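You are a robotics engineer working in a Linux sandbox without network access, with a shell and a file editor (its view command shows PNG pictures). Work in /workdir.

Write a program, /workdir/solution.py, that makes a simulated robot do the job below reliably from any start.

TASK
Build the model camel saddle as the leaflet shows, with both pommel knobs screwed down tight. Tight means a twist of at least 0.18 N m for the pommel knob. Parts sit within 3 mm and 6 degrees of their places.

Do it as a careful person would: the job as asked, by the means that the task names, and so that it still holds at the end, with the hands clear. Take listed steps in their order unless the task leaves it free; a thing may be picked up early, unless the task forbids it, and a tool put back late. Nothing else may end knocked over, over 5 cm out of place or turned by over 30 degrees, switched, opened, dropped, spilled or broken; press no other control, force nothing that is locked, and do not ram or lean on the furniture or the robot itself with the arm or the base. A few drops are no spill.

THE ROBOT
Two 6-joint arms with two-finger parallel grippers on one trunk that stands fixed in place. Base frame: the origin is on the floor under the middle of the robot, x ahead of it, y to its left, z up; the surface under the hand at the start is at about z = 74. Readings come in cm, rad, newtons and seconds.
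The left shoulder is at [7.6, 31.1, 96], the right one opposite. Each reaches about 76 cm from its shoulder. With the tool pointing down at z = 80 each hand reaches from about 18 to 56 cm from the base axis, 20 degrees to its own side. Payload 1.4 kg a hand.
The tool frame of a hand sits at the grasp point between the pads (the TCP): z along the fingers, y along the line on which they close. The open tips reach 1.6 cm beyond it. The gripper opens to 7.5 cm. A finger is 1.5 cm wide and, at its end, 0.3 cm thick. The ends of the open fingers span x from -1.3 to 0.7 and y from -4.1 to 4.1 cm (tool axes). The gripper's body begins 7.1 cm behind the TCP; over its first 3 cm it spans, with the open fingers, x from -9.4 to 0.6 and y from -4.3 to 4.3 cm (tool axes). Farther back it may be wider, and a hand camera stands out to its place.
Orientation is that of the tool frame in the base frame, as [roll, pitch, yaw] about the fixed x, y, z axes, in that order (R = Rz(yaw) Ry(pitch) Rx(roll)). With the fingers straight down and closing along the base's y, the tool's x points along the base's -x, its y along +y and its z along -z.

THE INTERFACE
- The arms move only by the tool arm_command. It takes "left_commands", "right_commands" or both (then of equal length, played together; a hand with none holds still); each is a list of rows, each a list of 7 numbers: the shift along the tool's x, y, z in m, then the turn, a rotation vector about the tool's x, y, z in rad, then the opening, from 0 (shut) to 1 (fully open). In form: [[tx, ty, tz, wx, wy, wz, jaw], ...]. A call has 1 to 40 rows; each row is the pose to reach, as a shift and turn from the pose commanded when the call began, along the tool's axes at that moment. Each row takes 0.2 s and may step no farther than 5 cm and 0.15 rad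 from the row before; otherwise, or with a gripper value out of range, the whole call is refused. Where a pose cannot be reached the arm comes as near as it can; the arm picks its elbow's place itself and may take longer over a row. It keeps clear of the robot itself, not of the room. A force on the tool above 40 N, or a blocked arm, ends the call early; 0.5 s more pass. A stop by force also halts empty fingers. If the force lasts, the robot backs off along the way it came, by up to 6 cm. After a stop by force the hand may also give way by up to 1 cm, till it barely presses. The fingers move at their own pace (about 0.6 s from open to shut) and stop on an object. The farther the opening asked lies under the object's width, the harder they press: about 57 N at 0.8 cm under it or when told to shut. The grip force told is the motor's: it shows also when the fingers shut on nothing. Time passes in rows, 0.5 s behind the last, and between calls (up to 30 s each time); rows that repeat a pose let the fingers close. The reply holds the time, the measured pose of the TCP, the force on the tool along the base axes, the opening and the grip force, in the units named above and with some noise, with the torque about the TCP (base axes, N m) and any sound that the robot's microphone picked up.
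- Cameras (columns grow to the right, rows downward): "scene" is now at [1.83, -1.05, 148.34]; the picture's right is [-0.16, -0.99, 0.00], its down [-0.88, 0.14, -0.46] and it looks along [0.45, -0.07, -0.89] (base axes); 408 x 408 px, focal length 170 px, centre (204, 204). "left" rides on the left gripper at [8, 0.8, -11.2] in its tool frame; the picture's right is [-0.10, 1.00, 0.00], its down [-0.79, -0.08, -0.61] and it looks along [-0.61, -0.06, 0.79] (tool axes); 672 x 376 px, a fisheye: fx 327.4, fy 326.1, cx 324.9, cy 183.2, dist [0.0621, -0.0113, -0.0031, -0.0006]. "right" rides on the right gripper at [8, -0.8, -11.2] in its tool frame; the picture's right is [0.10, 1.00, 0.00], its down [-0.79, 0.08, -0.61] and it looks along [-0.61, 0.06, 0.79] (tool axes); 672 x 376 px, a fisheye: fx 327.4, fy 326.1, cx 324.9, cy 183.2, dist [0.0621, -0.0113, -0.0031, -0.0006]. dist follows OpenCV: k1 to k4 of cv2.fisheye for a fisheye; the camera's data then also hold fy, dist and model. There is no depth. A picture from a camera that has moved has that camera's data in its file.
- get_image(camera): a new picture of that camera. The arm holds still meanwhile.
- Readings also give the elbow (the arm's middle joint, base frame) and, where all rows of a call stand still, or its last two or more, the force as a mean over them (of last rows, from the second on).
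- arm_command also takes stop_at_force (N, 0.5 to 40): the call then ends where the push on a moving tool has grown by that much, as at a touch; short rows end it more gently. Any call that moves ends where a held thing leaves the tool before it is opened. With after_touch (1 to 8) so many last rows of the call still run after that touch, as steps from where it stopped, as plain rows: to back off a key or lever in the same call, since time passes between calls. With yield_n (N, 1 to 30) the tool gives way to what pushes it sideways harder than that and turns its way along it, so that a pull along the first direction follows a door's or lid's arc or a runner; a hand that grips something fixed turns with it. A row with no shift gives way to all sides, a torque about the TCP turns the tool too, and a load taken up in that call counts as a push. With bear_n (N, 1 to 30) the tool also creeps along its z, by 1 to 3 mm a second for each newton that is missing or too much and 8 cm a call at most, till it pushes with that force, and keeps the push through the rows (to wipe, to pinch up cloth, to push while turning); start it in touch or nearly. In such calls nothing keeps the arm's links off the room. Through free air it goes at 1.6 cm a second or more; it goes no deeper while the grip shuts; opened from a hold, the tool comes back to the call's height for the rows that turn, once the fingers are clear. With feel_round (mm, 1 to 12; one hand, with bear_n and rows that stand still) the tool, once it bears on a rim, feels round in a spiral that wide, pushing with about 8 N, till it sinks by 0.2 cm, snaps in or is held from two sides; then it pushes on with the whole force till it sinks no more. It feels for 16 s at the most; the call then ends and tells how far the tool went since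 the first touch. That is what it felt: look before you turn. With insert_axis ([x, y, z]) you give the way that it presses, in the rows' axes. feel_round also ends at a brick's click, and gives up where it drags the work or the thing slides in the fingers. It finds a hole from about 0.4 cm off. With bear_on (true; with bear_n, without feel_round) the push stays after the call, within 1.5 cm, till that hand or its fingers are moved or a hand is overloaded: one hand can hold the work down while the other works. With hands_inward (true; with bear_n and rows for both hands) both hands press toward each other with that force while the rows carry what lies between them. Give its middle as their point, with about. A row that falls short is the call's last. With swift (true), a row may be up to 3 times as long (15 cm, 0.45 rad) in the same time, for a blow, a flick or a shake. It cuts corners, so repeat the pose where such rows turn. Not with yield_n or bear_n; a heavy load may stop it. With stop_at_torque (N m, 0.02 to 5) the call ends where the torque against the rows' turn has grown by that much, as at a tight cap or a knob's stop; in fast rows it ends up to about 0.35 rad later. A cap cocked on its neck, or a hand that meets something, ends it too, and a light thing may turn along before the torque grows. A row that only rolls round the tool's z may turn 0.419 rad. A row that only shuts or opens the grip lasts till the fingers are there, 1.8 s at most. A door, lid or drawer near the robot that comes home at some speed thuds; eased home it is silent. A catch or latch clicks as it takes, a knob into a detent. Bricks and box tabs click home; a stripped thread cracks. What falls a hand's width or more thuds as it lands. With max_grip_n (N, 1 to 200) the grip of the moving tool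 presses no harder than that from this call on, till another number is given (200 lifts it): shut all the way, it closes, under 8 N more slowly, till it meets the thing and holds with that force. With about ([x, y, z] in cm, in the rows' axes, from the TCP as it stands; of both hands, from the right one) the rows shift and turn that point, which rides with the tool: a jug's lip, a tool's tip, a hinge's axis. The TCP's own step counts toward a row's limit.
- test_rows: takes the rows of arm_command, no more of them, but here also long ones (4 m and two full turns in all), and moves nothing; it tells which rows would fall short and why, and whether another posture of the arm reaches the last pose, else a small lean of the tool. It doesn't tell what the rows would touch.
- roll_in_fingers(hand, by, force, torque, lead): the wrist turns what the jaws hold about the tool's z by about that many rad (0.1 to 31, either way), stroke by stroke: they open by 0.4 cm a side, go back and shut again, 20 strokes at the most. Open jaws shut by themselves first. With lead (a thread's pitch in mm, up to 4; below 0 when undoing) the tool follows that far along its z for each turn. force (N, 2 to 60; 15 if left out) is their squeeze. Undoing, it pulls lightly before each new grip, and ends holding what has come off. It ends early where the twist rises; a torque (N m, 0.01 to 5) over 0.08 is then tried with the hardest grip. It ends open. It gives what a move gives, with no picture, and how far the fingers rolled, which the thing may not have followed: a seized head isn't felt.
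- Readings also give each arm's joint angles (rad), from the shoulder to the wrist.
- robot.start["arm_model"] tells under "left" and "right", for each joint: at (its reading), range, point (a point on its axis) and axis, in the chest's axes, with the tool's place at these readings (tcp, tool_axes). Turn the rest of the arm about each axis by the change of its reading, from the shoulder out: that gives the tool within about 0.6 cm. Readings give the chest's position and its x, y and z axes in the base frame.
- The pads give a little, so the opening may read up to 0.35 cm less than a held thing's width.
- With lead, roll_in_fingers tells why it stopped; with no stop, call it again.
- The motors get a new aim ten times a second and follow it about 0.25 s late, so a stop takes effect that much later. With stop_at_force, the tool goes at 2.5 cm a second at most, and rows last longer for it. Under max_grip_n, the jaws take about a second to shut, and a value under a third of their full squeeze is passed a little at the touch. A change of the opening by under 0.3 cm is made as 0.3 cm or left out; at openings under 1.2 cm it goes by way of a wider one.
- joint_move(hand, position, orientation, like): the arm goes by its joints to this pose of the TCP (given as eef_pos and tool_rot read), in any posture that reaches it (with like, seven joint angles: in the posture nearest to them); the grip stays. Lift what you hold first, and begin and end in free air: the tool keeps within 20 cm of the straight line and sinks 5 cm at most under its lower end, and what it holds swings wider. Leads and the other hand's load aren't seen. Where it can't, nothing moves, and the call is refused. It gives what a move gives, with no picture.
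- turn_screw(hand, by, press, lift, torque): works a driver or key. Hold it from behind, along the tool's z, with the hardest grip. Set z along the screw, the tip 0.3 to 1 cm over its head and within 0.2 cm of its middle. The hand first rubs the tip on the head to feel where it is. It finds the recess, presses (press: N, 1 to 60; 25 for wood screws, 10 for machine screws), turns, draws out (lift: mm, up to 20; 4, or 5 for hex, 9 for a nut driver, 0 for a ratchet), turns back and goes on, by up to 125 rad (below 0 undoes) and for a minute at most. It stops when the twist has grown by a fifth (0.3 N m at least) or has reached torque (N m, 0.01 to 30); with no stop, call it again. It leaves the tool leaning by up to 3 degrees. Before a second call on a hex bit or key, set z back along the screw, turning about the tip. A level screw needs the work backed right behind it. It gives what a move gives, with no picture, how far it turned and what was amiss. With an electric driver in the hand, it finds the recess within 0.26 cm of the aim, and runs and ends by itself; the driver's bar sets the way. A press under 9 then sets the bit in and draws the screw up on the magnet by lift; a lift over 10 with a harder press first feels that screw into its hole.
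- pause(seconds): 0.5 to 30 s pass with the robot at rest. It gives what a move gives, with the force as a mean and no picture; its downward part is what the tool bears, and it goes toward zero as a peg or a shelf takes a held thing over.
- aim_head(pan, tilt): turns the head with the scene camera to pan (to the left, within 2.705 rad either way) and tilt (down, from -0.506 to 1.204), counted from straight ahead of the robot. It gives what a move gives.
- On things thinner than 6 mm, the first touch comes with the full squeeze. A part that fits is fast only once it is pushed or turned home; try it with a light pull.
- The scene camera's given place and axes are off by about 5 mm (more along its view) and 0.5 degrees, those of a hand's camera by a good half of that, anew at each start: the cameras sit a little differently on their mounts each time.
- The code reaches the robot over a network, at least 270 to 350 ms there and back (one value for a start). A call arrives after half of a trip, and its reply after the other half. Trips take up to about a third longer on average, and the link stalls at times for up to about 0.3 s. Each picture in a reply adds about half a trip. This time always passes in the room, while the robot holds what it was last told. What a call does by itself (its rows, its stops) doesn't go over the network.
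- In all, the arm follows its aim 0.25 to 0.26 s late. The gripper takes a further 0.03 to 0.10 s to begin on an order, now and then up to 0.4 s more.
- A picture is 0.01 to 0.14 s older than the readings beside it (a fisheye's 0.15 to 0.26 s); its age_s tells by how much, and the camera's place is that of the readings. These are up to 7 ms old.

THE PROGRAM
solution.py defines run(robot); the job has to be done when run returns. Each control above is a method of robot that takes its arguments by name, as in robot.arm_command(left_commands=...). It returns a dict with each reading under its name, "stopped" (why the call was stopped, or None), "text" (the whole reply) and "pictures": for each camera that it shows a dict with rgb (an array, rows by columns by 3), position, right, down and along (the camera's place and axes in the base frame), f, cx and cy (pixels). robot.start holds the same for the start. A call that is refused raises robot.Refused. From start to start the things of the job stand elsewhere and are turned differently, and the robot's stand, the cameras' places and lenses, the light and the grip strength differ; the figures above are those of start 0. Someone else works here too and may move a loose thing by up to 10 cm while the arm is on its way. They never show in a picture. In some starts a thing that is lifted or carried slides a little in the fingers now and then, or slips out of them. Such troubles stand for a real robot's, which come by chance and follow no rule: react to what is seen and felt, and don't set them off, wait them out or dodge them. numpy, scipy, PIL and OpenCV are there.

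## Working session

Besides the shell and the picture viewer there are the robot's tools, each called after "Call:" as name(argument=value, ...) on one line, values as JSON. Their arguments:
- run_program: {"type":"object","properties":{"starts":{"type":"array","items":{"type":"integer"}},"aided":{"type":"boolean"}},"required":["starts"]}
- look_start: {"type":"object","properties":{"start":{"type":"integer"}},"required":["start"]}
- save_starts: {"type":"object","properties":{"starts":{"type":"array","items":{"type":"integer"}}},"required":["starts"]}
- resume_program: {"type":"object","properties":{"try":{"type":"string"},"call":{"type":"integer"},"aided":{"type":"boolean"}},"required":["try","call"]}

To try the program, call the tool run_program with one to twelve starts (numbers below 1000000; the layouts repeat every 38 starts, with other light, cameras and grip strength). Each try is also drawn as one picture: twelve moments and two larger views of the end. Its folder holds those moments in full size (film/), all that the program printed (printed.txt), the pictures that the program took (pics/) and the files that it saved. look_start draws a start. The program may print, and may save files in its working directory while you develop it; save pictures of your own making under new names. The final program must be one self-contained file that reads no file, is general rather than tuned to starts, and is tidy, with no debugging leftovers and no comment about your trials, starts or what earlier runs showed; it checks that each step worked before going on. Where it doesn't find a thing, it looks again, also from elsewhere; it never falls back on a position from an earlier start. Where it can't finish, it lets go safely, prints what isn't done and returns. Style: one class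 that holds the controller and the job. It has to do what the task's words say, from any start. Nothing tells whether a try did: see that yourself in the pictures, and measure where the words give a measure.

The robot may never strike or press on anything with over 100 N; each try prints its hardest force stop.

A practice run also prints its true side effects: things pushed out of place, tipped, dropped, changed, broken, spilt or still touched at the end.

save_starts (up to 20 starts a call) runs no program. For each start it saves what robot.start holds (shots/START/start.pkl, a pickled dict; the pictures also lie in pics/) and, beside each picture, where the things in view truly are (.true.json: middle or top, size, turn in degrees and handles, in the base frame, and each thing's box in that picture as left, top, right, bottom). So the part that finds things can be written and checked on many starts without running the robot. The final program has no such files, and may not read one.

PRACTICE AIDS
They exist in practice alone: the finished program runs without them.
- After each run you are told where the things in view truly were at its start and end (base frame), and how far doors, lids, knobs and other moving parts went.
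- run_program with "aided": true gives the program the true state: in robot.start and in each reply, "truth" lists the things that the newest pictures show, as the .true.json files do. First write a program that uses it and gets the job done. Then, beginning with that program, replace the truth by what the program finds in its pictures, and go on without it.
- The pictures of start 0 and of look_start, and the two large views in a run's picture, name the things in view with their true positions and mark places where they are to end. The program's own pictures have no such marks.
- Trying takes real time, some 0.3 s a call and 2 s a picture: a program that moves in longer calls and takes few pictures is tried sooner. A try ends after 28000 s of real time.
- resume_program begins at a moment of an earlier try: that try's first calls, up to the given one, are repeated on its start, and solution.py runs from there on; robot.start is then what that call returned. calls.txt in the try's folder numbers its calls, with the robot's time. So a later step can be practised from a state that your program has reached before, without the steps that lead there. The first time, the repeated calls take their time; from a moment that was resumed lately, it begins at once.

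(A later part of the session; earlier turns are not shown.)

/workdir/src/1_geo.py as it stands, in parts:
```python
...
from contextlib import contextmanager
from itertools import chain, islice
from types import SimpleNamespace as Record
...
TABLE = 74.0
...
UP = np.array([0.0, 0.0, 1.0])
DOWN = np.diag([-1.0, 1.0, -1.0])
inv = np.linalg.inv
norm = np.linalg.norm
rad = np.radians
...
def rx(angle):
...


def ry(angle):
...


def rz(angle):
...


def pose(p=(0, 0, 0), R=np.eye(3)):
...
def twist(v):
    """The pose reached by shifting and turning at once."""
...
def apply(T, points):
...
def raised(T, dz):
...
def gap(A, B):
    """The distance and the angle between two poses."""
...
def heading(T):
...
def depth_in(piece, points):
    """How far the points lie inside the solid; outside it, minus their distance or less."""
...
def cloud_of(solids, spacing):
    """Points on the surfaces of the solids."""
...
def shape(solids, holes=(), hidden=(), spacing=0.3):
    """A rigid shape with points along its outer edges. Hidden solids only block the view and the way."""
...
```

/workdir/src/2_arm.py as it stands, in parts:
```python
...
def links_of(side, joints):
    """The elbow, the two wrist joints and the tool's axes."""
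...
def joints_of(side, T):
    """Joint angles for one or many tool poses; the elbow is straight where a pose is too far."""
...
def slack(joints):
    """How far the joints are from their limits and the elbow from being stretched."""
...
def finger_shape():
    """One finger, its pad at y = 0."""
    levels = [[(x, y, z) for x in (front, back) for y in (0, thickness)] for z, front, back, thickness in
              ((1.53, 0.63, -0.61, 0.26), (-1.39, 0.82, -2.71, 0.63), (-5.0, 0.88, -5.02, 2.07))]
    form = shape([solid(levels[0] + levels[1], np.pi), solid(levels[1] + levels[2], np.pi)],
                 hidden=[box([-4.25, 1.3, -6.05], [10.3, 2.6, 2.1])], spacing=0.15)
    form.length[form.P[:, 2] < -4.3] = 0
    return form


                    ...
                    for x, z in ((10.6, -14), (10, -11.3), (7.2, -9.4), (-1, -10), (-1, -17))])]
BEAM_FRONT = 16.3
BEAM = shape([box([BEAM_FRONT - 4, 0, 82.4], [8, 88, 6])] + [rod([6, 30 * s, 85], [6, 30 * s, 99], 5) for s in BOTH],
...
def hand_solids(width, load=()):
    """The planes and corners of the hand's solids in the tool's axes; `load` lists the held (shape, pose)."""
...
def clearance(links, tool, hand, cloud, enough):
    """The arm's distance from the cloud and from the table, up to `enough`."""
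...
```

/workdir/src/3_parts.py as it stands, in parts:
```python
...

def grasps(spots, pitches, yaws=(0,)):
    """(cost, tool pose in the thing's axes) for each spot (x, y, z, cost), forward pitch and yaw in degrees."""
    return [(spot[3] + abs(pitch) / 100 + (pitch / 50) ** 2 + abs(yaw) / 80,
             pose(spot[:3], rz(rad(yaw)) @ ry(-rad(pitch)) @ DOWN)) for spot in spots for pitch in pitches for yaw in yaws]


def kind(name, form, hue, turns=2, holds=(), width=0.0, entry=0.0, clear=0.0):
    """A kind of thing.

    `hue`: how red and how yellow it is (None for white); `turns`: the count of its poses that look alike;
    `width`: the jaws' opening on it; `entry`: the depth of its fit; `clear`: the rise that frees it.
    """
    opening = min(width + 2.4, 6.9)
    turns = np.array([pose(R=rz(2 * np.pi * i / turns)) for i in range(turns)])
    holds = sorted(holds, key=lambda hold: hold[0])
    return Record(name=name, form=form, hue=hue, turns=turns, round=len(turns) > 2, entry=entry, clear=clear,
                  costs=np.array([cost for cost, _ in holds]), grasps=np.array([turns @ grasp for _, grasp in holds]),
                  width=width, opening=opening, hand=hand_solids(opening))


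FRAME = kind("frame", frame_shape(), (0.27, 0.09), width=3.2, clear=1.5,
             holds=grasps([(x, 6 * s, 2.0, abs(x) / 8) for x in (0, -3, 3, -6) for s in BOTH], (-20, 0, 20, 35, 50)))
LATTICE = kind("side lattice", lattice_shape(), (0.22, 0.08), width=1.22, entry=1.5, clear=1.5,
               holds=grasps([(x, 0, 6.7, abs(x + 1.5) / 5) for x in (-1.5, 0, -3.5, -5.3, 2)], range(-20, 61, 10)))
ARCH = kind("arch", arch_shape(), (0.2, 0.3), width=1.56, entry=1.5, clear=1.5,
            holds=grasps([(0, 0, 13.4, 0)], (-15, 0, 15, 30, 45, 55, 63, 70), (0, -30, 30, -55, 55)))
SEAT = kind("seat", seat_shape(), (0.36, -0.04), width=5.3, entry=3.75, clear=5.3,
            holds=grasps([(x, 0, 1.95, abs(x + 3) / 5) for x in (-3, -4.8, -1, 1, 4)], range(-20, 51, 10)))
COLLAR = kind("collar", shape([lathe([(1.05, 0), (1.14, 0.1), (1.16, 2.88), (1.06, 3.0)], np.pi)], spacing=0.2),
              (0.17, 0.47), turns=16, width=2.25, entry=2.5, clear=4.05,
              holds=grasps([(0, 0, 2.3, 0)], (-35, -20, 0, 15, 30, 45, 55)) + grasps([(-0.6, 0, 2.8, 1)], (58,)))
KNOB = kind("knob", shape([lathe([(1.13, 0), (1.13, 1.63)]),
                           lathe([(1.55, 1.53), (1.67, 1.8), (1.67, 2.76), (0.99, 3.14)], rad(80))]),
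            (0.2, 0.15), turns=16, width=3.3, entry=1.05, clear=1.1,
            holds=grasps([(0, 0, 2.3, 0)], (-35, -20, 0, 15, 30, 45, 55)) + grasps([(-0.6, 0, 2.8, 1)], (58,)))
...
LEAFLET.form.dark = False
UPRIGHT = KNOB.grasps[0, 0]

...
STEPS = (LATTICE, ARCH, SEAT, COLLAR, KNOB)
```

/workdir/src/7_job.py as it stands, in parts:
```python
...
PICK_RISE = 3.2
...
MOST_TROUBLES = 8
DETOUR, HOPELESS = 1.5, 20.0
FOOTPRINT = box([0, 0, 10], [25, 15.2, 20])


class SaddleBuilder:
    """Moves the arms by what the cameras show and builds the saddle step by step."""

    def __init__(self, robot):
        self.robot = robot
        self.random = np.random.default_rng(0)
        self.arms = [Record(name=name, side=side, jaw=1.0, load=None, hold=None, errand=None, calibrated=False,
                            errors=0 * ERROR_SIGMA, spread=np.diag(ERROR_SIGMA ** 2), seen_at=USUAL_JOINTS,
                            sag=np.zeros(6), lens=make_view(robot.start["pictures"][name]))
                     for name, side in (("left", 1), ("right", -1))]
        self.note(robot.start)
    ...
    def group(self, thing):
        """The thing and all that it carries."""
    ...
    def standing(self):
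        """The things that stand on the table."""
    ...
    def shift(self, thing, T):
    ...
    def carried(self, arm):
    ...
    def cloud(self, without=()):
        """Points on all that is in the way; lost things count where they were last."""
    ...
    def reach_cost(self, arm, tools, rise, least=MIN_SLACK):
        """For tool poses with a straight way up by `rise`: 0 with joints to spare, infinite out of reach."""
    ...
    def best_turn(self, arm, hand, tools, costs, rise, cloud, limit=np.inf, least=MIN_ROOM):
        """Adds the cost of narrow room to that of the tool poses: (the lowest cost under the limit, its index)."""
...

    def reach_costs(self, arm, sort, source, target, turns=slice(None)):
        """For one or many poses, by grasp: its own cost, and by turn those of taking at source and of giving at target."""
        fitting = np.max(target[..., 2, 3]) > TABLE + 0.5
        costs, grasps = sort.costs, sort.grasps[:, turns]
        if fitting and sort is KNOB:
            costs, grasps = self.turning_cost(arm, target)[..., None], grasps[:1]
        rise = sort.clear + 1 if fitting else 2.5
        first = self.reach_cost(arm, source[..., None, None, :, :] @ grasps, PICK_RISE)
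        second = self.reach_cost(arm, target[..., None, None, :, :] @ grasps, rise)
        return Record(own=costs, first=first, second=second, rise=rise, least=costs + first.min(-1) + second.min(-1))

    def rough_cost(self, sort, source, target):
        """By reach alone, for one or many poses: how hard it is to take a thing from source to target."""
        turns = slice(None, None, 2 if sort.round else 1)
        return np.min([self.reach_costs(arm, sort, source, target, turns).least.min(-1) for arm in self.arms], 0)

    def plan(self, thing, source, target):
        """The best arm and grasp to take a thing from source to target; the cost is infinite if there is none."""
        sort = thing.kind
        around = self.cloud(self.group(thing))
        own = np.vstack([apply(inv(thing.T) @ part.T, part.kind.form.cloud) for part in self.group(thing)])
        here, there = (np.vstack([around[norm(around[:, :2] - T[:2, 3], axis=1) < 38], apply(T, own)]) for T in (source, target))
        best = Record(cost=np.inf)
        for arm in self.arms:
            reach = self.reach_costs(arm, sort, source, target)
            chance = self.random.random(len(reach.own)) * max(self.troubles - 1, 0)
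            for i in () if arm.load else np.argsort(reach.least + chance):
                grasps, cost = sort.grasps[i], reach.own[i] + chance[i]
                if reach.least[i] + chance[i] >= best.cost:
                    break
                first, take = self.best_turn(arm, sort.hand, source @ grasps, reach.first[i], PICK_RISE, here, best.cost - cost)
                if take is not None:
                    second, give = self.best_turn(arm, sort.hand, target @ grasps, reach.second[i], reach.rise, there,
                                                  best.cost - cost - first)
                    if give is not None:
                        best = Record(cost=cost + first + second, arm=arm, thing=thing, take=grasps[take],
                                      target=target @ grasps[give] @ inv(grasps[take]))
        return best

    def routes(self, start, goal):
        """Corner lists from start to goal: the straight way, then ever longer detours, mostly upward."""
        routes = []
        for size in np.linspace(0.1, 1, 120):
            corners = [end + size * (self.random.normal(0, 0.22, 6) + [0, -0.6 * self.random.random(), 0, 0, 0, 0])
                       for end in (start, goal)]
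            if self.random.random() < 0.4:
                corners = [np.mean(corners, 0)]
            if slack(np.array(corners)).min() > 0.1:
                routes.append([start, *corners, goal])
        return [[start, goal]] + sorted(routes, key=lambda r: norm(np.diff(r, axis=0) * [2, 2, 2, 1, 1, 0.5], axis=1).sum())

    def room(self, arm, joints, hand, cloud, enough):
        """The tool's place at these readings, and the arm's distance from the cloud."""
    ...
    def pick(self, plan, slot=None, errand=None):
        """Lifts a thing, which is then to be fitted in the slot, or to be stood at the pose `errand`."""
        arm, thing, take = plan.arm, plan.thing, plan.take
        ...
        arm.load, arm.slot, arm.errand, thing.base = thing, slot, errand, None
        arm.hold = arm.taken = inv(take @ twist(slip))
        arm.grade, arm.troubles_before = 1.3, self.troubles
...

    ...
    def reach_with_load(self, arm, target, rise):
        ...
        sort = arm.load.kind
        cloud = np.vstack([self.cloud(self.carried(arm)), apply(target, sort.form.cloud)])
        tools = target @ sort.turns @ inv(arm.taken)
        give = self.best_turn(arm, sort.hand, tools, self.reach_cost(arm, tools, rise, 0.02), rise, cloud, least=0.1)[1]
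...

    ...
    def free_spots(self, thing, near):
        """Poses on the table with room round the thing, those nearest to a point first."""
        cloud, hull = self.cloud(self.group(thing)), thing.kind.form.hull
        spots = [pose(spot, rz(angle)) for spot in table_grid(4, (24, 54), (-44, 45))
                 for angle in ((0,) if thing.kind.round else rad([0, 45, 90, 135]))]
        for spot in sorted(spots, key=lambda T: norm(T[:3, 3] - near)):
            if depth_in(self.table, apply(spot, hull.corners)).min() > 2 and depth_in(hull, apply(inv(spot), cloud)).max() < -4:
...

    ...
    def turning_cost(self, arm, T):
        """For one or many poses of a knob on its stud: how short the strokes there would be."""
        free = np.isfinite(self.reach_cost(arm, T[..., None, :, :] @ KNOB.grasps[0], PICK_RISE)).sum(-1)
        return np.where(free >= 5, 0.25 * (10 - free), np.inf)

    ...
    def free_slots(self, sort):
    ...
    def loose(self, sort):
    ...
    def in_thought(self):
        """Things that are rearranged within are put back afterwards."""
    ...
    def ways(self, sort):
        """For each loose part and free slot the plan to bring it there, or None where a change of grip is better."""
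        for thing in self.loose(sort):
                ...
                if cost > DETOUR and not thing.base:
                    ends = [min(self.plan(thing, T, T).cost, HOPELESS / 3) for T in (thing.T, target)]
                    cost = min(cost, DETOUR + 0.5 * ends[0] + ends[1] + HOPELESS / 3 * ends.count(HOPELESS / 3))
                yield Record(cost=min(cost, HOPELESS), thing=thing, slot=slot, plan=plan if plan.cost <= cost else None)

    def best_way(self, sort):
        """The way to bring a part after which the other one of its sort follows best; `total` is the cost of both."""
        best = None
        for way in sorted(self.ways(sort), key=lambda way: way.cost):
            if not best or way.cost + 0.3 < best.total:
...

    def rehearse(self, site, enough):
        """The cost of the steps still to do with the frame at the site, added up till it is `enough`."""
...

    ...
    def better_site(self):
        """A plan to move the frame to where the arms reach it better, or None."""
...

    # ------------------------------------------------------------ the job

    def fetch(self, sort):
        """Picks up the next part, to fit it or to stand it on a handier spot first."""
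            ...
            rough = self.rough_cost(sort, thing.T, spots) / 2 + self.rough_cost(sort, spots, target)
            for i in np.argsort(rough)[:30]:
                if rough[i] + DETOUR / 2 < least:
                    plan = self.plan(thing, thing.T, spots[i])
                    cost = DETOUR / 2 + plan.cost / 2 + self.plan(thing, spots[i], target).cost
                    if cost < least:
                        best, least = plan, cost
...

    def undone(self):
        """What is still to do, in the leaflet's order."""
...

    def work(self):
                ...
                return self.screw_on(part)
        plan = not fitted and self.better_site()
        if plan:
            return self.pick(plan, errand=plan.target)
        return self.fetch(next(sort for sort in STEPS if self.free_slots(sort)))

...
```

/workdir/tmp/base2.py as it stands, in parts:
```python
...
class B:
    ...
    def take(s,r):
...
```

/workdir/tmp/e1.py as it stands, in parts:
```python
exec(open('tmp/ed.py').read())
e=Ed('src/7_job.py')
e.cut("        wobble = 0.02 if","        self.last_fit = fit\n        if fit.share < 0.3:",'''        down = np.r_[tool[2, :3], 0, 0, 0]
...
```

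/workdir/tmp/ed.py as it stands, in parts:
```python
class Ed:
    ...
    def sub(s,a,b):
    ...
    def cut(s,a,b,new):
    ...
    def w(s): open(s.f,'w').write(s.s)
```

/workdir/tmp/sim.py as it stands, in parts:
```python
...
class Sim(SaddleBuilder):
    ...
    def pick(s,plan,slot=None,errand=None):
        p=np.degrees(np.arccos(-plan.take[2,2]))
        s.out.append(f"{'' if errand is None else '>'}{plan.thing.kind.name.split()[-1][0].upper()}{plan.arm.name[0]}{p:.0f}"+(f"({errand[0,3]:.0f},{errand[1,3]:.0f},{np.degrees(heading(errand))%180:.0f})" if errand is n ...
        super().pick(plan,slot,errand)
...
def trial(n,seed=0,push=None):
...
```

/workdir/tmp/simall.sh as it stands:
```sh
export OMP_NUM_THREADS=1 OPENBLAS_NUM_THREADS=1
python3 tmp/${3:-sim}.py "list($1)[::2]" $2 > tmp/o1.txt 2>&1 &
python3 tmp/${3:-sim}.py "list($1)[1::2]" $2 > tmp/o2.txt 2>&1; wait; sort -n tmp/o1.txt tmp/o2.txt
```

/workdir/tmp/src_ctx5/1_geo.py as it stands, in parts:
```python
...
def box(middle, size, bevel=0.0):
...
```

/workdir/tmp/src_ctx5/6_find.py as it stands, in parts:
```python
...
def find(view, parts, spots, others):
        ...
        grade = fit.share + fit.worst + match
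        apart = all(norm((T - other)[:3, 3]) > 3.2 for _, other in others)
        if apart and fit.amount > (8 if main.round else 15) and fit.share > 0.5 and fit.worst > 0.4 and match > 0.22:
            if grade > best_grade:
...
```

```bash
cd /workdir && python3 - <<'E'
exec(open('tmp/ed.py').read())
e=Ed('src/3_parts.py')
e.cut('def grasps(','def kind(','''def grasps(spots, pitches, yaws=(0,), leans=(0,)):
    """(cost, tool on taking, tool when holding) in the thing's axes, for spots (x, y, z, cost) and angles in degrees.

    The pitch is forward, about the closing line. A lean is sideways: the thing follows it once it is lifted.
    """
    return [(spot[3] + abs(pitch) / 100 + (pitch / 50) ** 2 + abs(yaw) / 80 + abs(lean) / 10,
             *(pose(spot[:3], rx(rad(angle)) @ rz(rad(yaw)) @ ry(-rad(pitch)) @ DOWN) for angle in (lean, 0)))
            for spot, pitch, yaw, lean in product(spots, pitches, yaws, leans)]


''')
e.sub('''    return Record(name=name, form=form, hue=hue, turns=turns, round=len(turns) > 2, entry=entry, clear=clear,
                  costs=np.array([cost for cost, _ in holds]), grasps=np.array([turns @ grasp for _, grasp in holds]),
                  width=width, opening=opening, hand=hand_solids(opening))''','''    takes, gives = (np.array([turns @ hold[i] for hold in holds]) for i in (1, 2))
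    return Record(name=name, form=form, hue=hue, turns=turns, round=len(turns) > 2, entry=entry, clear=clear,
                  costs=np.array([hold[0] for hold in holds]), takes=takes, gives=gives,
                  width=width, opening=opening, hand=hand_solids(opening))''')
e.sub("range(-20, 61, 10)))","range(-20, 61, 10))\n               + grasps([(-1.5, 0, 6.7, 1.2), (-5.3, 0, 6.7, 1.6)], (0, 15, 30, 45), leans=(-16, -8, 8, 16)))")
e.sub("range(-20, 51, 10)))","range(-20, 51, 10))\n            + grasps([(-3, 0, 2.1, 2.5)], (0, 20), leans=(-14, -8, 8, 14)))")
e.sub("UPRIGHT = KNOB.grasps[0, 0]","UPRIGHT = KNOB.gives[0, 0]")
Ed('src/1_geo.py').sub("chain, islice","chain, islice, product")
e=Ed('src/7_job.py')
e.sub("@ KNOB.grasps[0],","@ KNOB.gives[0],")
e.cut('    def reach_costs','    def rough_cost','''    def reach_costs(self, arm, sort, source, target, turns=slice(None)):
        """For one or many poses, by grasp: its own cost, and by turn those of taking at source and of giving at target."""
        fitting = np.max(target[..., 2, 3]) > TABLE + 0.5
        costs = self.turning_cost(arm, target)[..., None] if fitting and sort is KNOB else sort.costs
        rise = sort.clear + 1 if fitting else 2.5
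        first = self.reach_cost(arm, source[..., None, None, :, :] @ sort.takes[:costs.shape[-1], turns], PICK_RISE)
        second = self.reach_cost(arm, target[..., None, None, :, :] @ sort.gives[:costs.shape[-1], turns], rise)
        return Record(own=costs, first=first, second=second, rise=rise, least=costs + first.min(-1) + second.min(-1))

''')
e.cut('        sort = thing.kind\n        around =','    def routes','''        sort, cloud = thing.kind, self.cloud(self.group(thing))
        here, there = (cloud[norm(cloud[:, :2] - T[:2, 3], axis=1) < 38] for T in (source, target))
        best = Record(cost=np.inf)
        for arm in self.arms:
            reach = self.reach_costs(arm, sort, source, target)
            chance = self.random.random(len(reach.own)) * max(self.troubles - 1, 0)
            for i in () if arm.load else np.argsort(reach.least + chance):
                takes, gives, cost = sort.takes[i], sort.gives[i], reach.own[i] + chance[i]
                if reach.least[i] + chance[i] >= best.cost:
                    break
                first, j = self.best_turn(arm, sort.hand, source @ takes, reach.first[i], PICK_RISE, here, best.cost - cost)
                if j is not None:
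                    cost += first
                    second, k = self.best_turn(arm, sort.hand, target @ gives, reach.second[i], reach.rise, there, best.cost - cost)
                    if k is not None:
                        best = Record(cost=cost + second, arm=arm, thing=thing, take=takes[j], hold=gives[j],
                                      target=target @ gives[k] @ inv(gives[j]))
        return best

''')
e.sub('''        cloud = np.vstack([self.cloud(self.carried(arm)), apply(target, sort.form.cloud)])
''','''        cloud = self.cloud(self.carried(arm))
''')
e.sub('''            for i in np.argsort(rough)[:30]:
                if rough[i] + DETOUR / 2 < least:''','''            rough += norm((spots - target)[:, :2, 3], axis=1) / 200 + norm((spots - thing.T)[:, :2, 3], axis=1) / 100
            for i in np.argsort(rough):
                if rough[i] + DETOUR / 2 < least:''')
e.sub('''                    cost = DETOUR / 2 + plan.cost / 2 + self.plan(thing, spots[i], target).cost
''','''                    cost = DETOUR / 2 + plan.cost / 2 + self.plan(thing, spots[i], target).cost + far[i]
''')
e.sub('''            rough += norm((spots - target)[:, :2, 3], axis=1) / 200 + norm((spots - thing.T)[:, :2, 3], axis=1) / 100
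''','''            far = norm((spots - thing.T)[:, :2, 3], axis=1) / 80
            rough += far
''')
e.sub("arm.hold = arm.taken = inv(take @ twist(slip))","arm.hold = arm.taken = inv(plan.hold @ twist(slip))")
Ed('tmp/sim.py').sub("p=np.degrees(np.arccos(-plan.take[2,2]))","p=np.degrees(np.arcsin(-plan.hold[2,0])*-1);ln=np.degrees(gap(plan.take,plan.hold)[1])").sub('''{p:.0f}"+''','''{p:.0f}{f'~{ln:.0f}' if ln>1 else ''}"+''')
E
cat > tmp/t.py <<'E'
exec(open('/workdir/tmp/dev.py').read())
for k in (FRAME,LATTICE,ARCH,SEAT,COLLAR,KNOB):
    bad=[]
    for c,t,g in zip(k.costs,k.takes[:,0],k.gives[:,0]):
        r=clearance(np.full((3,3),500.)+np.eye(3),raised(t,200),k.hand,cloud_of(k.form.solids,.2)+200*UP,3)
        if r<.35: bad.append((t[:3,3].round(1).tolist(),round(np.degrees(np.arcsin(g[2,0]))),round(np.degrees(heading(g@pose(R=DOWN)))),round(np.degrees(gap(t,g)[1])),round(r,2)))
    print(k.name,len(k.costs),bad)
E
python3 tmp/t.py
```

```text
frame 40 [([0.0, -6.0, 2.0], -50, 0, 0, np.float64(-0.0)), ([0.0, 6.0, 2.0], -50, 0, 0, np.float64(-0.0)), ([3.0, -6.0, 2.0], -50, 0, 0, np.float64(-0.71)), ([3.0, 6.0, 2.0], -50, 0, 0, np.float64(-0.71))]
side lattice 77 []
arch 40 []
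seat 48 [([-3.0, 0.0, 2.1], 0, 0, 14, np.float64(0.33)), ([-3.0, 0.0, 2.1], 0, 0, 14, np.float64(0.33)), ([-3.0, 0.0, 2.1], -20, 0, 14, np.float64(0.33)), ([-3.0, 0.0, 2.1], -20, 0, 14, np.float64(0.33))]
collar 8 []
knob 8 []
```

```bash
cd /workdir && sed -i 's/(-20, 0, 20, 35, 50)))/(-20, 0, 20, 35, 45)))/' src/3_parts.py && sed -i 's/p=np.degrees(np.arcsin(-plan.hold\[2,0\])\*-1)/p=-np.degrees(np.arcsin(plan.hold[2,0]))/' tmp/sim.py && bash tmp/simall.sh "range(38)" 0
```

```text
 0 ok 21s >Fl-0(36,3,90) Lr-0 Lr10 Al-0 Al15 Sr10 Cl-0 Cl15 Kr-0s4.1 >Kr30(28,24,45) Kl-0s4.1
 1 ok 15s >Fr-0(30,3,90) Lr-0 Lr-0 Al-0 Al15 Sr10 Cl-0 Cl15 Kr-0s4.1 >Kr-0(44,0,68) Kl-0s4.2
 2 ok 17s >Fl-0(30,27,105) Ll20 Ll30 Al15 Al15 Sl-0 Cl-0 Cl-0 >Kr-0(36,-4,22) Kl-0s4.2 >Kr45(36,-4,0) Kl-0s4.1
 3 ok 18s >Fl-0(28,6,90) Lr-0 Lr-0 Al-0 Al-0 Sl30 Cl-0 Cl15 Kr-0s4.1 >Kr-0(28,-12,67) Kl-0s4.2
 4 ok 22s >Fr-0(36,-3,60) Lr-0 Lr-0 Al-0 Al15 Sr-0 Cr-0 Cl-0 Kr-0s4.1 >Kr30(40,16,68) Kl-0s1.7
 5 FAIL 18s >Fr35(50,-6,60)c2.6 Lr10 Lr20 Al63c3.2 Al70c4.2 >Sr-20(24,-20,90)c2.5 Sr20 Cr15 Cr45c2.7 !no_arm_can_bring_the_knob@work<g
 6 ok 19s >Fl-0(33,24,120) Ll30 Lr30 Al-0 Al-0 >Sr-0(36,-8,90) Sl-0 Cl-0 Cl-0 Kl-0s4.2 >Kl-20(24,4,112) Kl-0s4.2
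 7 ok 17s >Fl-0(30,12,75) Lr10 Lr10 Al-0 Al-0 Sl-0 Cl-0 Cl-35c2.6 Kr-0s4.1 >Kr55(48,20,45)c2.9 Kl-0s4.1
 8 ok 23s >Fl-0(33,3,105) Lr-0 Lr-0 Al-0 Al15 Sr10 Cl-0 >Cl-35(24,24,23) Cl15 Kr-0s4.1 >Kr15(48,-0,90) Kl-0s4.1
 9 ok 15s >Fl-0(36,21,90) Lr30 Lr50 Al-0 Al15 Sr40 VIEW56 Cl-0 Cl-0 Kl-0s4.2 >Kr-0(36,-4,68) Kl-0s4.1
10 ok 19s >Fl-0(33,0,120) Lr-0 Lr-20 Al-0 Al15 Sr-0 Cl-0 Cl30 Kr-0s4.1 >Kr45(24,-12,22) Kl-0s4.1
11 ok 12s >Fl-0(30,9,75) Lr-0 Lr10 Al-0 Al-0 Sr10 Cl-0 Cl-0 Kl-0s4.1 Kl-0s4.1
12 ok 18s >Fl-0(38,21,75) Lr30 Lr40 Al-0 Al15 Sl10 Cl-0 Cl-0 >Kr-0(36,-4,22) Kl-0s4.2 >Kr30(40,0,68) Kl-0s4.1
13 ok 16s >Fl-0(33,3,120) Lr60c3.0 Ll60 Al-0 Al15 Sr30 Cl-0 Cl15 Kl-0s4.2 Kr-0s4.0
14 FAIL 14s Ll10 Lr20 Al-0 Al-0 !no_arm_can_bring_the_seat@work<g
15 ok 21s >Fl-0(36,9,30) Lr-0 Lr20 Al-0 Al-0 Sr20 Cl15 >Cl-35(24,28,113) Cl-0 Kr-0s4.1 Kl-0s4.0
16 ok 14s >Fl-0(28,6,90) Lr-0 Lr-0 Al-0 Al-0 Sr10 Cl-0 Cl15 Kl-0s4.2 Kr-0s4.1
17 ok 18s >Fl-0(30,15,90) Lr10 Lr30 Al-0 Al-0 Sl10 Cl-0 Cl-0 Kl-0s4.1 >Kr30(36,-4,0) Kl-0s4.2
18 FAIL 25s >Fl-0(53,21,15) Lr50 Ll60 Al15 Al30 VIEW69 Sl30 Cl15 Cl45 >Kr-0(36,-4,135) Kl-0s4.0 !no_arm_can_bring_the_knob@work<g
19 ok 21s >Fl-0(36,6,60) Lr-0 Lr10 Al-0 Al-0 Sr10 Cl-0 Cl-35c4.1 Kr-0s4.1 >Kr30(24,-12,135) Kl-0s4.1
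20 FAIL 22s Lr20 Lr50 Al-0 Al15 Sl10 Cl-0 Cl15 >Kr-0(28,-8,112) Kl-0s4.0 !no_arm_can_bring_the_knob@work<g
21 ok 22s >Fl-0(36,21,60) Lr30 Lr30 Al-0 Al-0 Sl-0 Cl-0 Cl-0 >Kr-0(36,-4,90) Kl-0s4.1 >Kr-0(36,-4,135) Kl-0s4.2
22 ok 17s >Fl-0(30,3,90) Lr-10 Lr15~16c3.3 Al-0 Al15 Sr10 Cl-0 Cl15 Kr-0s4.1 >Kr30(44,4,113) Kl-0s4.2
23 ok 19s >Fl-0(28,3,90) Lr-0 Lr-0 Al-0 Al15 Sr-0 Cl15 Cl-35 Kr-0s4.2 >Kr30(44,4,158) Kl-0s4.1
24 ok 19s >Fl-0(38,15,105) Ll10 Lr10 Al-0 Al-0 Sl-0 Cl15 Cl-35 >Kr-0(28,-8,112) Kl-0s4.1 >Kr30(28,-0,68) Kl-0s4.1
25 ok 19s >Fl-0(38,3,75) Lr-0 Lr10 Al-0 Al15 Sl30c2.7 Cl-0 Cl15 Kr-0s4.1 >Kr-0(24,-12,23) Kl-0s4.1
26 ok 24s >Fl-0(40,0,90) Lr-0 Lr20 Al-0 Al30 VIEW69 Sl10 Cl15 Cr-0 Kr-0s4.0 >Kr30(28,20,68) Kl-0s4.0
27 ok 18s >Fl-0(28,15,90) Lr10 Ll30 Al-15 Al-0 Sr20 Cl-0 Cl-35 Kl-0s4.2 >Kl30(48,16,68) Kl-0s4.2
28 ok 17s >Fl-0(38,21,45) Ll40 Ll40 Al15 Al15 Sl10 Cl-0 Cl-0 Kl-0s4.1 >Kr-0(28,-8,68) Kl-0s4.2
29 ok 19s >Fr-0(30,9,90) Lr-0 Lr10 Al-0 Al-0 Sr10 Cl-0 Cl15 Kr-0s4.1 >Kr15(24,-12,158) Kl-0s4.2
30 FAIL 22s >Fl-0(28,21,90) Lr20 Lr30 Al-0 Al-0 Sr30 Cl-0 Cl-0 >Kr-0(36,-4,22) Kl-0s4.3 !no_arm_can_bring_the_knob@work<g
31 FAIL 22s >Fl-0(48,12,15) Lr30 Lr50 Al-0 Al30 VIEW69 Sr40 VIEW59 Cl-0 Cl30 Kl-0s4.1 !no_arm_can_bring_the_knob@work<g
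32 FAIL 13s Lr15~16c3.3 !no_arm_can_bring_the_side_lattice@work<g
33 ok 24s >Fl-0(28,0,90) Lr-0 Lr-10 Al-0 Al15 Sr-0 Cl-0 Cl15 Kr-0s4.1 >Kr45(44,8,112)c2.8 Kl-0s4.1
34 ok 24s >Fl-0(36,18,165) Lr-10 Ll20 Al-0 Al-0 Sl30 Cl-0 Cl15 >Kr-0(28,-8,135) Kl-0s4.1 >Kr30(40,0,135) Kl-0s4.2
35 ok 14s >Fl-0(30,12,90) Lr-0 Ll40 Al-0 Al-0 Sl-0 Cl-0 Cl-0 >Kr-0(28,-8,45) Kl-0s4.1 >Kr-0(28,-8,90) Kl-0s4.2
36 ok 20s >Fl-0(38,3,60) Lr-0 Lr10 Al-0 Al15 Sr10 Cr-0 Cl-0 >Kr45(48,-28,135) Kr-0s4.1 >Kr45(28,20,68) Kl-0s4.1
37 ok 21s >Fl-0(36,9,90) Lr-0 Lr20 Al15 Al15 Sl20 Cl-0 Cl15 >Kr-0(32,-12,113) Kl-0s4.1 >Kr58(52,12,158)c5.6 Kl-0s4.1
```

```bash
cd /workdir && sed -i "s/{p:.0f}{f'~/{round(p)}{f'~/" tmp/sim.py && cat > tmp/t.py <<'E'
exec(open('/workdir/tmp/sim.py').read().split("if __name__")[0])
for n in eval(sys.argv[1]):
    s=trial(n); s.troubles=0
    sort=next(k for k in STEPS if s.free_slots(k))
    for t in s.loose(sort):
        cloud=s.cloud(s.group(t))
        print(' thing',t.T[:2,3],'self plan',s.plan(t,t.T,t.T).cost)
        for a in s.arms:
            r=s.reach_costs(a,sort,t.T,t.T)
            for i in np.flatnonzero(np.isfinite(r.first.min(1)))[:6]:
                j=r.first[i].argmin();T=t.T@sort.takes[i,j]
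                print('   ',a.name,'pitch',round(-np.degrees(np.arcsin(sort.gives[i,0][2,0]))),'reach',r.first[i].min().round(2),'room',max(round(clearance(links_of(a.side,joints_of(a.side,T))[0],T,sort.hand,cloud,2),2) for T in (t.T@sort.takes[i])[np.isfinite(r.first[i])]))
        for slot in s.free_slots(sort):
            T=s.frame.T@slot;print(' slot',T[:2,3],s.plan(t,T,T).cost,[s.turning_cost(a,T) for a in s.arms])
E
OMP_NUM_THREADS=1 python3 tmp/t.py "[20,30,14]" > tmp/o1.txt & OMP_NUM_THREADS=1 python3 tmp/t.py "[18,31,5]" > tmp/o2.txt; wait; cat tmp/o1.txt tmp/o2.txt | cut -c1-150
```

```text
20 FAIL 22s Lr20 Lr50 Al0 Al15 Sl10 Cl0 Cl15 >Kr0(28,-8,112) Kl0s4.0 !no_arm_can_bring_the_knob@work<g
 thing [58.1 -2.8] self plan 1.6332754503818803
    left pitch 45 reach 0.01 room 0.85
    left pitch 55 reach 0.0 room -0.57
    left pitch 58 reach 0.0 room -0.78
    right pitch 30 reach 0.11 room 0.96
    right pitch 45 reach 0.02 room 0.85
    right pitch 55 reach 0.01 room -1.05
    right pitch 58 reach 0.01 room -1.2
 slot [44.2  3.1] inf [array(inf), array(inf)]
30 FAIL 21s >Fl0(28,21,90) Lr20 Lr30 Al0 Al0 Sr30 Cl0 Cl0 >Kr0(36,-4,22) Kl0s4.3 !no_arm_can_bring_the_knob@work<g
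 thing [71.  -6.5] self plan inf
    right pitch 55 reach 0.4 room -0.43
    right pitch 58 reach 0.04 room -0.45
 slot [28.  12.2] -0.18123575354901628 [array(-0.25), array(inf)]
14 FAIL 14s Ll10 Lr20 Al0 Al0 !no_arm_can_bring_the_seat@work<g
 thing [21.1  2.5] self plan inf
    left pitch 0 reach 0.04 room -0.85
    left pitch -10 reach 0.04 room -0.98
    left pitch -20 reach 0.03 room -0.92
    left pitch 0 reach 0.04 room -0.85
    left pitch -10 reach 0.04 room -1.0
    left pitch -10 reach 0.04 room -0.99
    right pitch 20 reach 0.05 room -0.98
    right pitch 10 reach 0.05 room -0.95
    right pitch 30 reach 0.06 room -0.99
    right pitch 20 reach 0.06 room -0.93
    right pitch 30 reach 0.06 room -0.97
    right pitch 40 reach 0.06 room -0.96
 slot [41.3 14.8] 0.3871601738747674 [array(-0.25), array(inf)]
18 FAIL 25s >Fl0(53,21,15) Lr50 Ll60 Al15 Al30 VIEW69 Sl30 Cl15 Cl45 >Kr0(36,-4,135) Kl0s4.0 !no_arm_can_bring_the_knob@work<g
 thing [67.8  3. ] self plan 3.2347362837696063
    left pitch 55 reach 0.01 room 0.89
    left pitch 58 reach 0.0 room 0.61
    right pitch 55 reach 1.06 room 0.77
    right pitch 58 reach 0.2 room 0.44
 slot [61.5  23.28] inf [array(inf), array(inf)]
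31 FAIL 22s >Fl0(48,12,15) Lr30 Lr50 Al0 Al30 VIEW69 Sr40 VIEW59 Cl0 Cl30 Kl0s4.1 !no_arm_can_bring_the_knob@work<g
 thing [ 36.  -20.3] self plan 0.503467784198852
    left pitch 30 reach 0.05 room 0.96
    left pitch 45 reach 0.0 room 1.07
    left pitch 55 reach 0.0 room 0.89
    left pitch 58 reach 0.0 room 0.61
    right pitch 0 reach 0.01 room 1.07
    right pitch 15 reach 0.01 room 0.96
    right pitch -20 reach 0.01 room 0.95
    right pitch 30 reach 0.01 room 0.96
    right pitch -35 reach 0.07 room 1.0
    right pitch 45 reach 0.03 room 1.07
 slot [56.5  14.28] inf [array(inf), array(inf)]
 5 FAIL 19s >Fr35(50,-6,60)c2.6 Lr10 Lr20 Al63c3.2 Al70c4.2 >Sr-20(24,-20,90)c2.5 Sr20 Cr15 Cr45c2.7 !no_arm_can_bring_the_knob@work<g
 thing [ 28.4 -36.8] self plan 0.490692261852664
    left pitch 58 reach 0.4 room 0.61
    right pitch 0 reach 0.0 room 1.07
    right pitch 15 reach 0.03 room 0.96
    right pitch -20 reach 0.0 room 0.95
    right pitch 30 reach 0.09 room 0.96
    right pitch -35 reach 0.01 room 1.0
    right pitch 45 reach 0.15 room 1.07
 slot [ 46.1  -13.62] inf [array(inf), array(inf)]
 slot [54.9   1.62] inf [array(inf), array(inf)]
 thing [33.6 -3.6] self plan 0.5271233775844333
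    left pitch 0 reach 0.01 room 1.07
    left pitch 15 reach 0.01 room 0.96
    left pitch -20 reach 0.1 room 0.95
    left pitch 30 reach 0.01 room 0.96
    left pitch -35 reach 0.11 room 1.0
    left pitch 45 reach 0.01 room 1.07
    right pitch 0 reach 0.0 room 1.07
    right pitch 15 reach 0.0 room 0.96
    right pitch -20 reach 0.08 room 0.95
    right pitch 30 reach 0.0 room 0.96
    right pitch -35 reach 0.12 room 1.0
    right pitch 45 reach 0.0 room 1.07
 slot [ 46.1  -13.62] inf [array(inf), array(inf)]
 slot [54.9   1.62] inf [array(inf), array(inf)]
```

```bash
cd /workdir && python3 - <<'E'
exec(open('tmp/ed.py').read())
e=Ed('src/3_parts.py')
e.s=e.s.replace("grasps([(-0.6, 0, 2.8, 1)], (58,))","grasps([(-0.6, 0, 2.8, 1)], (48, 53, 58))");e.w()
e.sub("grasps([(-3, 0, 2.1, 2.5)], (0, 20), leans=(-14, -8, 8, 14))","grasps([(-3, 0, 2.5, 2.5)], (0, 20), leans=(-14, -8, 8, 14))")
e.sub("leans=(-16, -8, 8, 16)","leans=(-22, -15, -8, 8, 15, 22)").sub("(0, 15, 30, 45), leans","(0, 20, 40), leans")
Ed('src/2_arm.py').sub("box([-4.25, 1.3, -6.05], [10.3, 2.6, 2.1])","box([-4.25, 1.1, -6.05], [10.3, 2.2, 2.1])").sub("BEAM_FRONT = 16.3","BEAM_FRONT = 16.1")
e=Ed('src/7_job.py')
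e.sub('''        cloud, hull = self.cloud(self.group(thing)), thing.kind.form.hull
''','''        cloud, hull = self.cloud(self.group(thing)), thing.kind.form.hull
        if self.site is not None and thing is not self.frame:
            cloud = np.vstack([cloud, apply(self.site, FRAME.form.cloud)])
''')
e.cut('    def rehearse','    # ------------------------------------------------------------ the job','''    def room_at(self, sites, thing):
        """How far a thing is from the saddle on each of the sites."""
        cloud = apply(thing.T, thing.kind.form.cloud[::3])
        return np.array([-depth_in(FOOTPRINT, apply(inv(site), cloud)).max() for site in sites])

    def movable(self):
        return [thing for thing in self.standing() if thing.kind in STEPS]

    def moves_to_site(self):
        """Plays through, in thought, how small parts are cleared off the site and the frame is stood there: the plans."""
        plans = []
        if apart(self.site, self.frame.T) > 2.5:
            for thing in [thing for thing in self.movable() if self.room_at([self.site], thing)[0] < 2] + [self.frame]:
                spots = [self.site] if thing is self.frame else islice(self.free_spots(thing, thing.T[:3, 3]), 10)
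                plans.append(min((self.plan(thing, thing.T, spot) for spot in spots), key=cost_of, default=NO_PLAN))
                if plans[-1] is not NO_PLAN:
                    self.shift(thing, plans[-1].target)
        return plans

    def rehearse(self, site, enough):
        """The cost of the whole job with the frame at the site, added up till it is `enough`."""
        self.site = site
        with self.in_thought():
            total = sum(DETOUR + plan.cost / 2 for plan in self.moves_to_site())
            for sort in STEPS:
                if total < enough:
                    total += self.best_way(sort).total
                    for thing, slot in zip(self.loose(sort), self.free_slots(sort)):
                        thing.T, thing.base = self.frame.T @ slot, self.frame
        return total

    def sites(self):
        """Places for the frame, unlike each other, those first that promise most by reach and room."""
        sites = np.array([pose([x, y, TABLE], rz(rad(angle))) for x in np.arange(29, 58, 2.5)
                          for y in range(-27, 28, 3) for angle in range(0, 180, 15)])
        corners = sites[:, None, :3, :3] @ FOOTPRINT.corners[..., None] + sites[:, None, :3, 3:]
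        sites = sites[(depth_in(self.table, corners[..., 0]).min(1) > 1) & (corners[..., 0, 0].min(1) > BEAM_FRONT + 3)]
        costs = np.zeros(len(sites))
        for thing in self.things:
            if thing is not self.frame and not thing.base:
                rooms = self.room_at(sites, thing)
                costs += np.where(rooms > 2, 0.25 * np.maximum(7 - rooms, 0), 2 * DETOUR if thing.kind in STEPS else np.inf)
        sites, costs = sites[costs < np.inf], costs[costs < np.inf]
        costs += self.rough_cost(FRAME, self.frame.T, sites) / 2
        for sort in STEPS:
            things, slots = self.loose(sort), self.free_slots(sort)
            table = np.full((len(things), len(slots), len(sites)), HOPELESS)
            for j, slot in enumerate(slots):
                regrip = np.inf if things[0].base else DETOUR + self.rough_cost(sort, sites @ slot, sites @ slot)
                for i, thing in enumerate(things):
                    table[i, j] = np.minimum(table[i, j], np.minimum(self.rough_cost(sort, thing.T, sites @ slot), regrip))
            costs += np.minimum(table.trace(), table[::-1].trace())
        while np.isfinite(costs).any():
            site = sites[costs.argmin()]
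            yield site
            costs[apart(sites, site) < 4.5] = np.inf

    def choose_site(self):
        """Settles where the saddle is built: where the frame stands, or where the arms reach it better."""
        best, least = self.frame.T, self.rehearse(self.frame.T, np.inf)
        for i, site in enumerate(islice(self.sites(), 40)):
            if i >= 12 and least < HOPELESS:
                break
            cost = self.rehearse(site, least)
            if cost < least:
                best, least = site, cost
        self.site = best

''')
e.sub('''        plan = not fitted and self.better_site()
        if plan:
            return self.pick(plan, errand=plan.target)
''','''        if not fitted:
            if self.site is None:
                self.choose_site()
            with self.in_thought():
                plans = self.moves_to_site()
            if NO_PLAN in plans:
                self.site = None
                raise RuntimeError("the frame cannot be brought to its site")
            if plans:
                return self.pick(plans[0], errand=plans[0].target)
''')
e.sub("best = Record(cost=np.inf)\n","best = NO_PLAN\n").sub("the cost is infinite if there is none","NO_PLAN if there is none")
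e.sub("DETOUR, HOPELESS = 1.5, 20.0\n","DETOUR, HOPELESS = 1.5, 30.0\nNO_PLAN = Record(cost=np.inf)\n")
e.sub('''                    ends = [min(self.plan(thing, T, T).cost, HOPELESS / 3) for T in (thing.T, target)]
                    cost = min(cost, DETOUR + 0.5 * ends[0] + ends[1] + HOPELESS / 3 * ends.count(HOPELESS / 3))
                yield Record(cost=min(cost, HOPELESS), thing=thing, slot=slot, plan=plan if plan.cost <= cost else None)''','''                    ends = [min(self.plan(thing, T, T).cost, HOPELESS) for T in (thing.T, target)]
                    cost = min(cost, DETOUR + ends[0] / 2 + ends[1])
                yield Record(cost=min(cost, 2 * HOPELESS), thing=thing, slot=slot, plan=plan)''')
e.sub("For each loose part and free slot the plan to bring it there, or None where a change of grip is better.","For each loose part and free slot: the plan to bring it straight there, and the cost of that or of a detour.")
e.sub("key=lambda way: way.cost)","key=cost_of)")
e.cut('    def fetch','    def undone','''    def detour(self, thing, target, least):
        """The best plan to stand a part on a handier spot on its way to the target, if both legs cost under `least`."""
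        best, spots = NO_PLAN, np.array(list(self.free_spots(thing, thing.T[:3, 3])))
        if len(spots):
            extra = DETOUR / 2 + norm((spots - thing.T)[:, :2, 3], axis=1) / 80
            rough = extra + self.rough_cost(thing.kind, thing.T, spots) / 2 + self.rough_cost(thing.kind, spots, target)
            for i in np.argsort(rough):
                if rough[i] < least:
                    plan = self.plan(thing, thing.T, spots[i])
                    cost = extra[i] + plan.cost / 2 + self.plan(thing, spots[i], target).cost
                    if cost < least:
                        best, least = plan, cost
        return best

    def fetch(self, sort):
        """Picks up the next part, to fit it or to stand it on a handier spot first."""
        way = self.best_way(sort)
        plan = self.detour(way.thing, self.frame.T @ way.slot, way.plan.cost) if way.cost < way.plan.cost and not way.thing.base else NO_PLAN
        if plan is not NO_PLAN:
            return self.pick(plan, errand=plan.target)
        if way.plan is NO_PLAN:
            raise RuntimeError(f"no arm can bring the {sort.name}")
        return self.pick(way.plan, slot=way.slot)

''')
e.sub("\n\nclass SaddleBuilder:",'''

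def cost_of(option):
    return option.cost


def apart(sites, site):
    """How far the frame's ends are, at most, from where they would be on another site."""
    return norm((sites - site)[..., :2, 3], axis=-1) + 12 * np.abs(sites[..., :2, 0] @ site[:2, 1])


class SaddleBuilder:''')
Ed('src/6_find.py').sub("apart = all(","alone = all(").sub("if apart and","if alone and")
E
bash tmp/simall.sh "[5,14,18,20,30,31,32,22,9,13,19,4]" 0
```

```text
 4 ok 25s >Cl0(32,28,0) >Fl0(29,0,90) Lr0 Lr0 Al0 Al15 Sr0 Cl0 Cl15 Kr0s4.2 >Kr30(44,8,135) Kl0s4.2
 5 ok 31s >Sr-10(44,-44,0)c2.5 >Kr0(28,-20,0) >Fr35(34,-6,135)c2.8 Lr0 Lr0 Al63c3.2 Al70c4.2 Sr0 Cl0 Cr0 Kr0s4.1 Kr0s4.1
 9 ok 21s >Fl0(36,21,90) Lr30 Lr50 Al0 Al15 Sr40 Cl0 Cl0 Kl0s4.1 >Kr0(36,-4,68) Kl0s4.1
13 ok 25s >Fl0(34,3,120) Ll60 Ll60c2.6 Al0 Al15 Sr30 Cl0 Cl15 Kl0s4.2 Kr0s4.0
14 ok 21s Ll10 Lr20 Al0 Al0 Sl0~14c5.8 Cl0 Cl0 >Kr0(24,-12,158) Kl0s4.0 >Kr45(24,-8,45) Kl0s4.1
18 ok 30s >Sr0(44,-28,135) >Cl0(36,28,135) >Fl0(36,3,90) Lr0 Lr30 Al15 Al15 Sr10 Cl0 Cl15 Kr0s4.1 >Kl53(48,20,45)c2.7 Kl0s4.1
19 ok 26s >Cl-35(24,40,22) >Fl0(29,9,90) Lr0 Lr10 Al0 Al0 Sr10 Cl0 Cl0 Kr0s4.1 >Kr-20(24,-12,135) Kl0s4.1
20 ok 32s >Sl0(36,44,45) >Fl0(34,-6,90) Lr0 Lr-10 Al0 Al30 VIEW69 Sl10 Cr0 Cl0 Kr0s4.1 >Kr30(48,4,113) Kl0s4.1
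22 ok 21s >Fl0(29,-0,90) Lr-10 Lr20~15c3.3 Al0 Al15 Sr0 Cl0 Cl15 Kr0s4.2 >Kr30(44,8,113) Kl0s4.2
30 FAIL 23s >Cr0(36,-20,90) >Fl0(29,3,90) Lr0 Lr0 Al0 Al15 Sr10 Cl0 Cr0 Kr0s4.1 !no_arm_can_bring_the_knob@work<g
31 ok 35s >Kr0(44,-16,135) >Cl0(32,40,0) >Fl0(36,3,90) Lr30 Lr50 Al0 Al15 Sr10 Cl0 Cl30 Kr0s4.1 >Kl30(52,16,90) Kl0s4.1
32 ok 40s >Sr0(52,-32,0) >Kr0(36,-28,0) >Kr0(36,-20,23) >Fl0(42,0,90) Lr0~15c2.9 Lr20~22c4.6 Al15 Al30 Sr20 Cl15 Cl30 Kr0s4.0 >Kr30(36,20,45) Kl0s4.0
```

```bash
cd /workdir && sed -i 's/DETOUR, HOPELESS = 1.5, 30.0/DETOUR, HOPELESS = 2.2, 30.0/' src/7_job.py && cat > tmp/t.py <<'E'
exec(open('/workdir/tmp/sim.py').read().split("if __name__")[0])
s=Sim(30);t=max(s.loose(KNOB),key=lambda t:t.T[0,3]);a=s.arms[1]
for l in s.loose(LATTICE): l.T=raised(l.T,-99)
r=s.reach_costs(a,KNOB,t.T,t.T)
for i,j in zip(*np.nonzero(np.isfinite(r.first))):
    T=t.T@KNOB.takes[i,j]
    print(round(np.degrees(np.arcsin(T[2,0]))),round(np.degrees(heading(T@pose(R=DOWN)))),r.first[i,j].round(2),[(o.kind.name,round(c,2)) for o in s.things if o is not t for c in [clearance(links_of(a.side,joints_of(a.side,T))[0],T,KNOB.hand,apply(o.T,o.kind.form.cloud),2)] if c<.8])
print([(o.kind.name,o.T[:2,3]) for o in s.things if not o.base])
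E
OMP_NUM_THREADS=1 python3 tmp/t.py | cut -c1-250
```

```text
-55 13 0.4 [('lattice rack', np.float64(-1.62))]
-55 36 0.68 [('lattice rack', np.float64(-0.43))]
-53 13 0.4 [('lattice rack', np.float64(-0.88))]
-53 36 0.69 [('lattice rack', np.float64(-0.39))]
-58 13 0.04 [('leaflet', np.float64(0.61)), ('frame', np.float64(0.61)), ('arch rack', np.float64(0.61)), ('arch', np.float64(0.61)), ('arch', np.float64(0.61)), ('lattice rack', np.float64(-1.99)), ('side lattice', np.float64(0.61)), ('side lattice'
-58 36 0.12 [('leaflet', np.float64(0.61)), ('frame', np.float64(0.61)), ('arch rack', np.float64(0.61)), ('arch', np.float64(0.61)), ('arch', np.float64(0.61)), ('lattice rack', np.float64(-0.69)), ('side lattice', np.float64(0.61)), ('side lattice'
-58 -10 0.88 [('leaflet', np.float64(-0.45)), ('frame', np.float64(0.61)), ('arch rack', np.float64(0.61)), ('arch', np.float64(0.61)), ('arch', np.float64(0.61)), ('lattice rack', np.float64(0.61)), ('side lattice', np.float64(0.61)), ('side lattice
[('leaflet', array([70.44, 20.48])), ('frame', array([45.2, 17.4])), ('arch rack', array([49.05, 39.7 ])), ('lattice rack', array([ 51.3 , -15.15])), ('seat', array([ 28.7, -30.2])), ('knob', array([71. , -6.5])), ('knob', array([ 46.5, -30.8])), ('c
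```

```bash
cd /workdir && cat > tmp/t.py <<'E'
exec(open('/workdir/tmp/sim.py').read().split("if __name__")[0])
s=Sim(30);t=max(s.loose(KNOB),key=lambda t:t.T[0,3]);a=s.arms[1]
for l in s.loose(LATTICE): l.T=raised(l.T,-99)
cloud=s.cloud([t])
for sp in ((-.6,0,2.8),(-.9,0,3.1)):
  for p in (48,50,53,56,59,62):
    o=''
    for y in range(-15,60,5):
        T=pose(t.T[:3,3],rz(rad(y)))@pose(sp,ry(-rad(p))@DOWN);sl=min(slack(joints_of(-1,raised(T,h))) for h in (-.3,3.2))
        o+=f"{y}:{sl:.2f}/{clearance(links_of(a.side,joints_of(a.side,T))[0],T,KNOB.hand,cloud,2):.1f} " if sl>0 else ''
    print(sp,p,o)
E
OMP_NUM_THREADS=1 python3 tmp/t.py | cut -c1-250
```

```text
(-0.6, 0, 2.8) 48 
(-0.6, 0, 2.8) 50 5:0.00/-0.1 10:0.07/-0.1 15:0.10/-0.1 20:0.10/-0.1 25:0.10/-0.1 30:0.07/-0.0 
(-0.6, 0, 2.8) 53 0:0.10/-0.8 5:0.15/-0.8 10:0.18/-0.9 15:0.20/-0.9 20:0.20/-0.8 25:0.20/-0.7 30:0.18/-0.6 35:0.15/-0.4 40:0.10/-0.1 
(-0.6, 0, 2.8) 56 -10:0.04/-0.4 -5:0.14/-0.2 0:0.19/-1.5 5:0.22/-1.5 10:0.25/-1.6 15:0.26/-1.6 20:0.26/-1.5 25:0.26/-1.4 30:0.25/-1.2 35:0.22/-0.7 40:0.19/-0.3 45:0.14/0.0 50:0.03/0.8 
(-0.6, 0, 2.8) 59 -15:0.01/-0.1 -10:0.14/-0.4 -5:0.21/-0.2 0:0.25/-1.5 5:0.28/-2.1 10:0.30/-2.0 15:0.31/-1.9 20:0.31/-1.6 25:0.31/-1.4 30:0.30/-1.2 35:0.28/-0.6 40:0.25/-0.3 45:0.20/0.2 50:0.14/0.3 
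(-0.6, 0, 2.8) 62 -15:0.12/-0.4 -10:0.20/-0.4 -5:0.25/-0.4 0:0.29/-1.5 5:0.32/-2.0 10:0.34/-1.9 15:0.35/-1.8 20:0.35/-1.7 25:0.35/-1.4 30:0.34/-1.0 35:0.32/-0.6 40:0.29/-0.4 45:0.25/-0.4 50:0.20/-0.4 55:0.12/-0.4 
(-0.9, 0, 3.1) 48 15:0.02/0.6 20:0.04/0.6 25:0.02/0.6 
(-0.9, 0, 3.1) 50 5:0.07/0.2 10:0.11/0.1 15:0.13/0.1 20:0.14/0.2 25:0.13/0.2 30:0.11/0.2 35:0.06/0.3 
(-0.9, 0, 3.1) 53 -5:0.06/-0.2 0:0.13/-0.6 5:0.18/-0.5 10:0.20/-0.5 15:0.22/-0.6 20:0.22/-0.6 25:0.22/-0.6 30:0.20/-0.5 35:0.18/-0.2 40:0.13/0.0 45:0.05/0.3 
(-0.9, 0, 3.1) 56 -10:0.08/-0.5 -5:0.16/-0.2 0:0.21/-1.2 5:0.25/-1.2 10:0.27/-1.2 15:0.28/-1.3 20:0.28/-1.3 25:0.28/-1.3 30:0.27/-1.1 35:0.24/-0.9 40:0.21/-0.4 45:0.16/0.0 50:0.08/0.5 
(-0.9, 0, 3.1) 59 -15:0.06/-0.5 -10:0.17/-0.5 -5:0.23/-0.2 0:0.27/-1.5 5:0.29/-1.9 10:0.31/-1.9 15:0.32/-1.9 20:0.33/-2.0 25:0.32/-1.6 30:0.31/-1.3 35:0.29/-1.0 40:0.26/-0.3 45:0.22/0.0 50:0.16/0.6 55:0.05/0.6 
(-0.9, 0, 3.1) 62 -15:0.15/-0.5 -10:0.22/-0.5 -5:0.27/-0.2 0:0.31/-1.5 5:0.33/-2.1 10:0.35/-2.0 15:0.36/-2.0 20:0.37/-1.9 25:0.36/-1.5 30:0.35/-1.4 35:0.33/-0.8 40:0.31/-0.3 45:0.27/-0.1 50:0.22/-0.1 55:0.14/-0.1 
```

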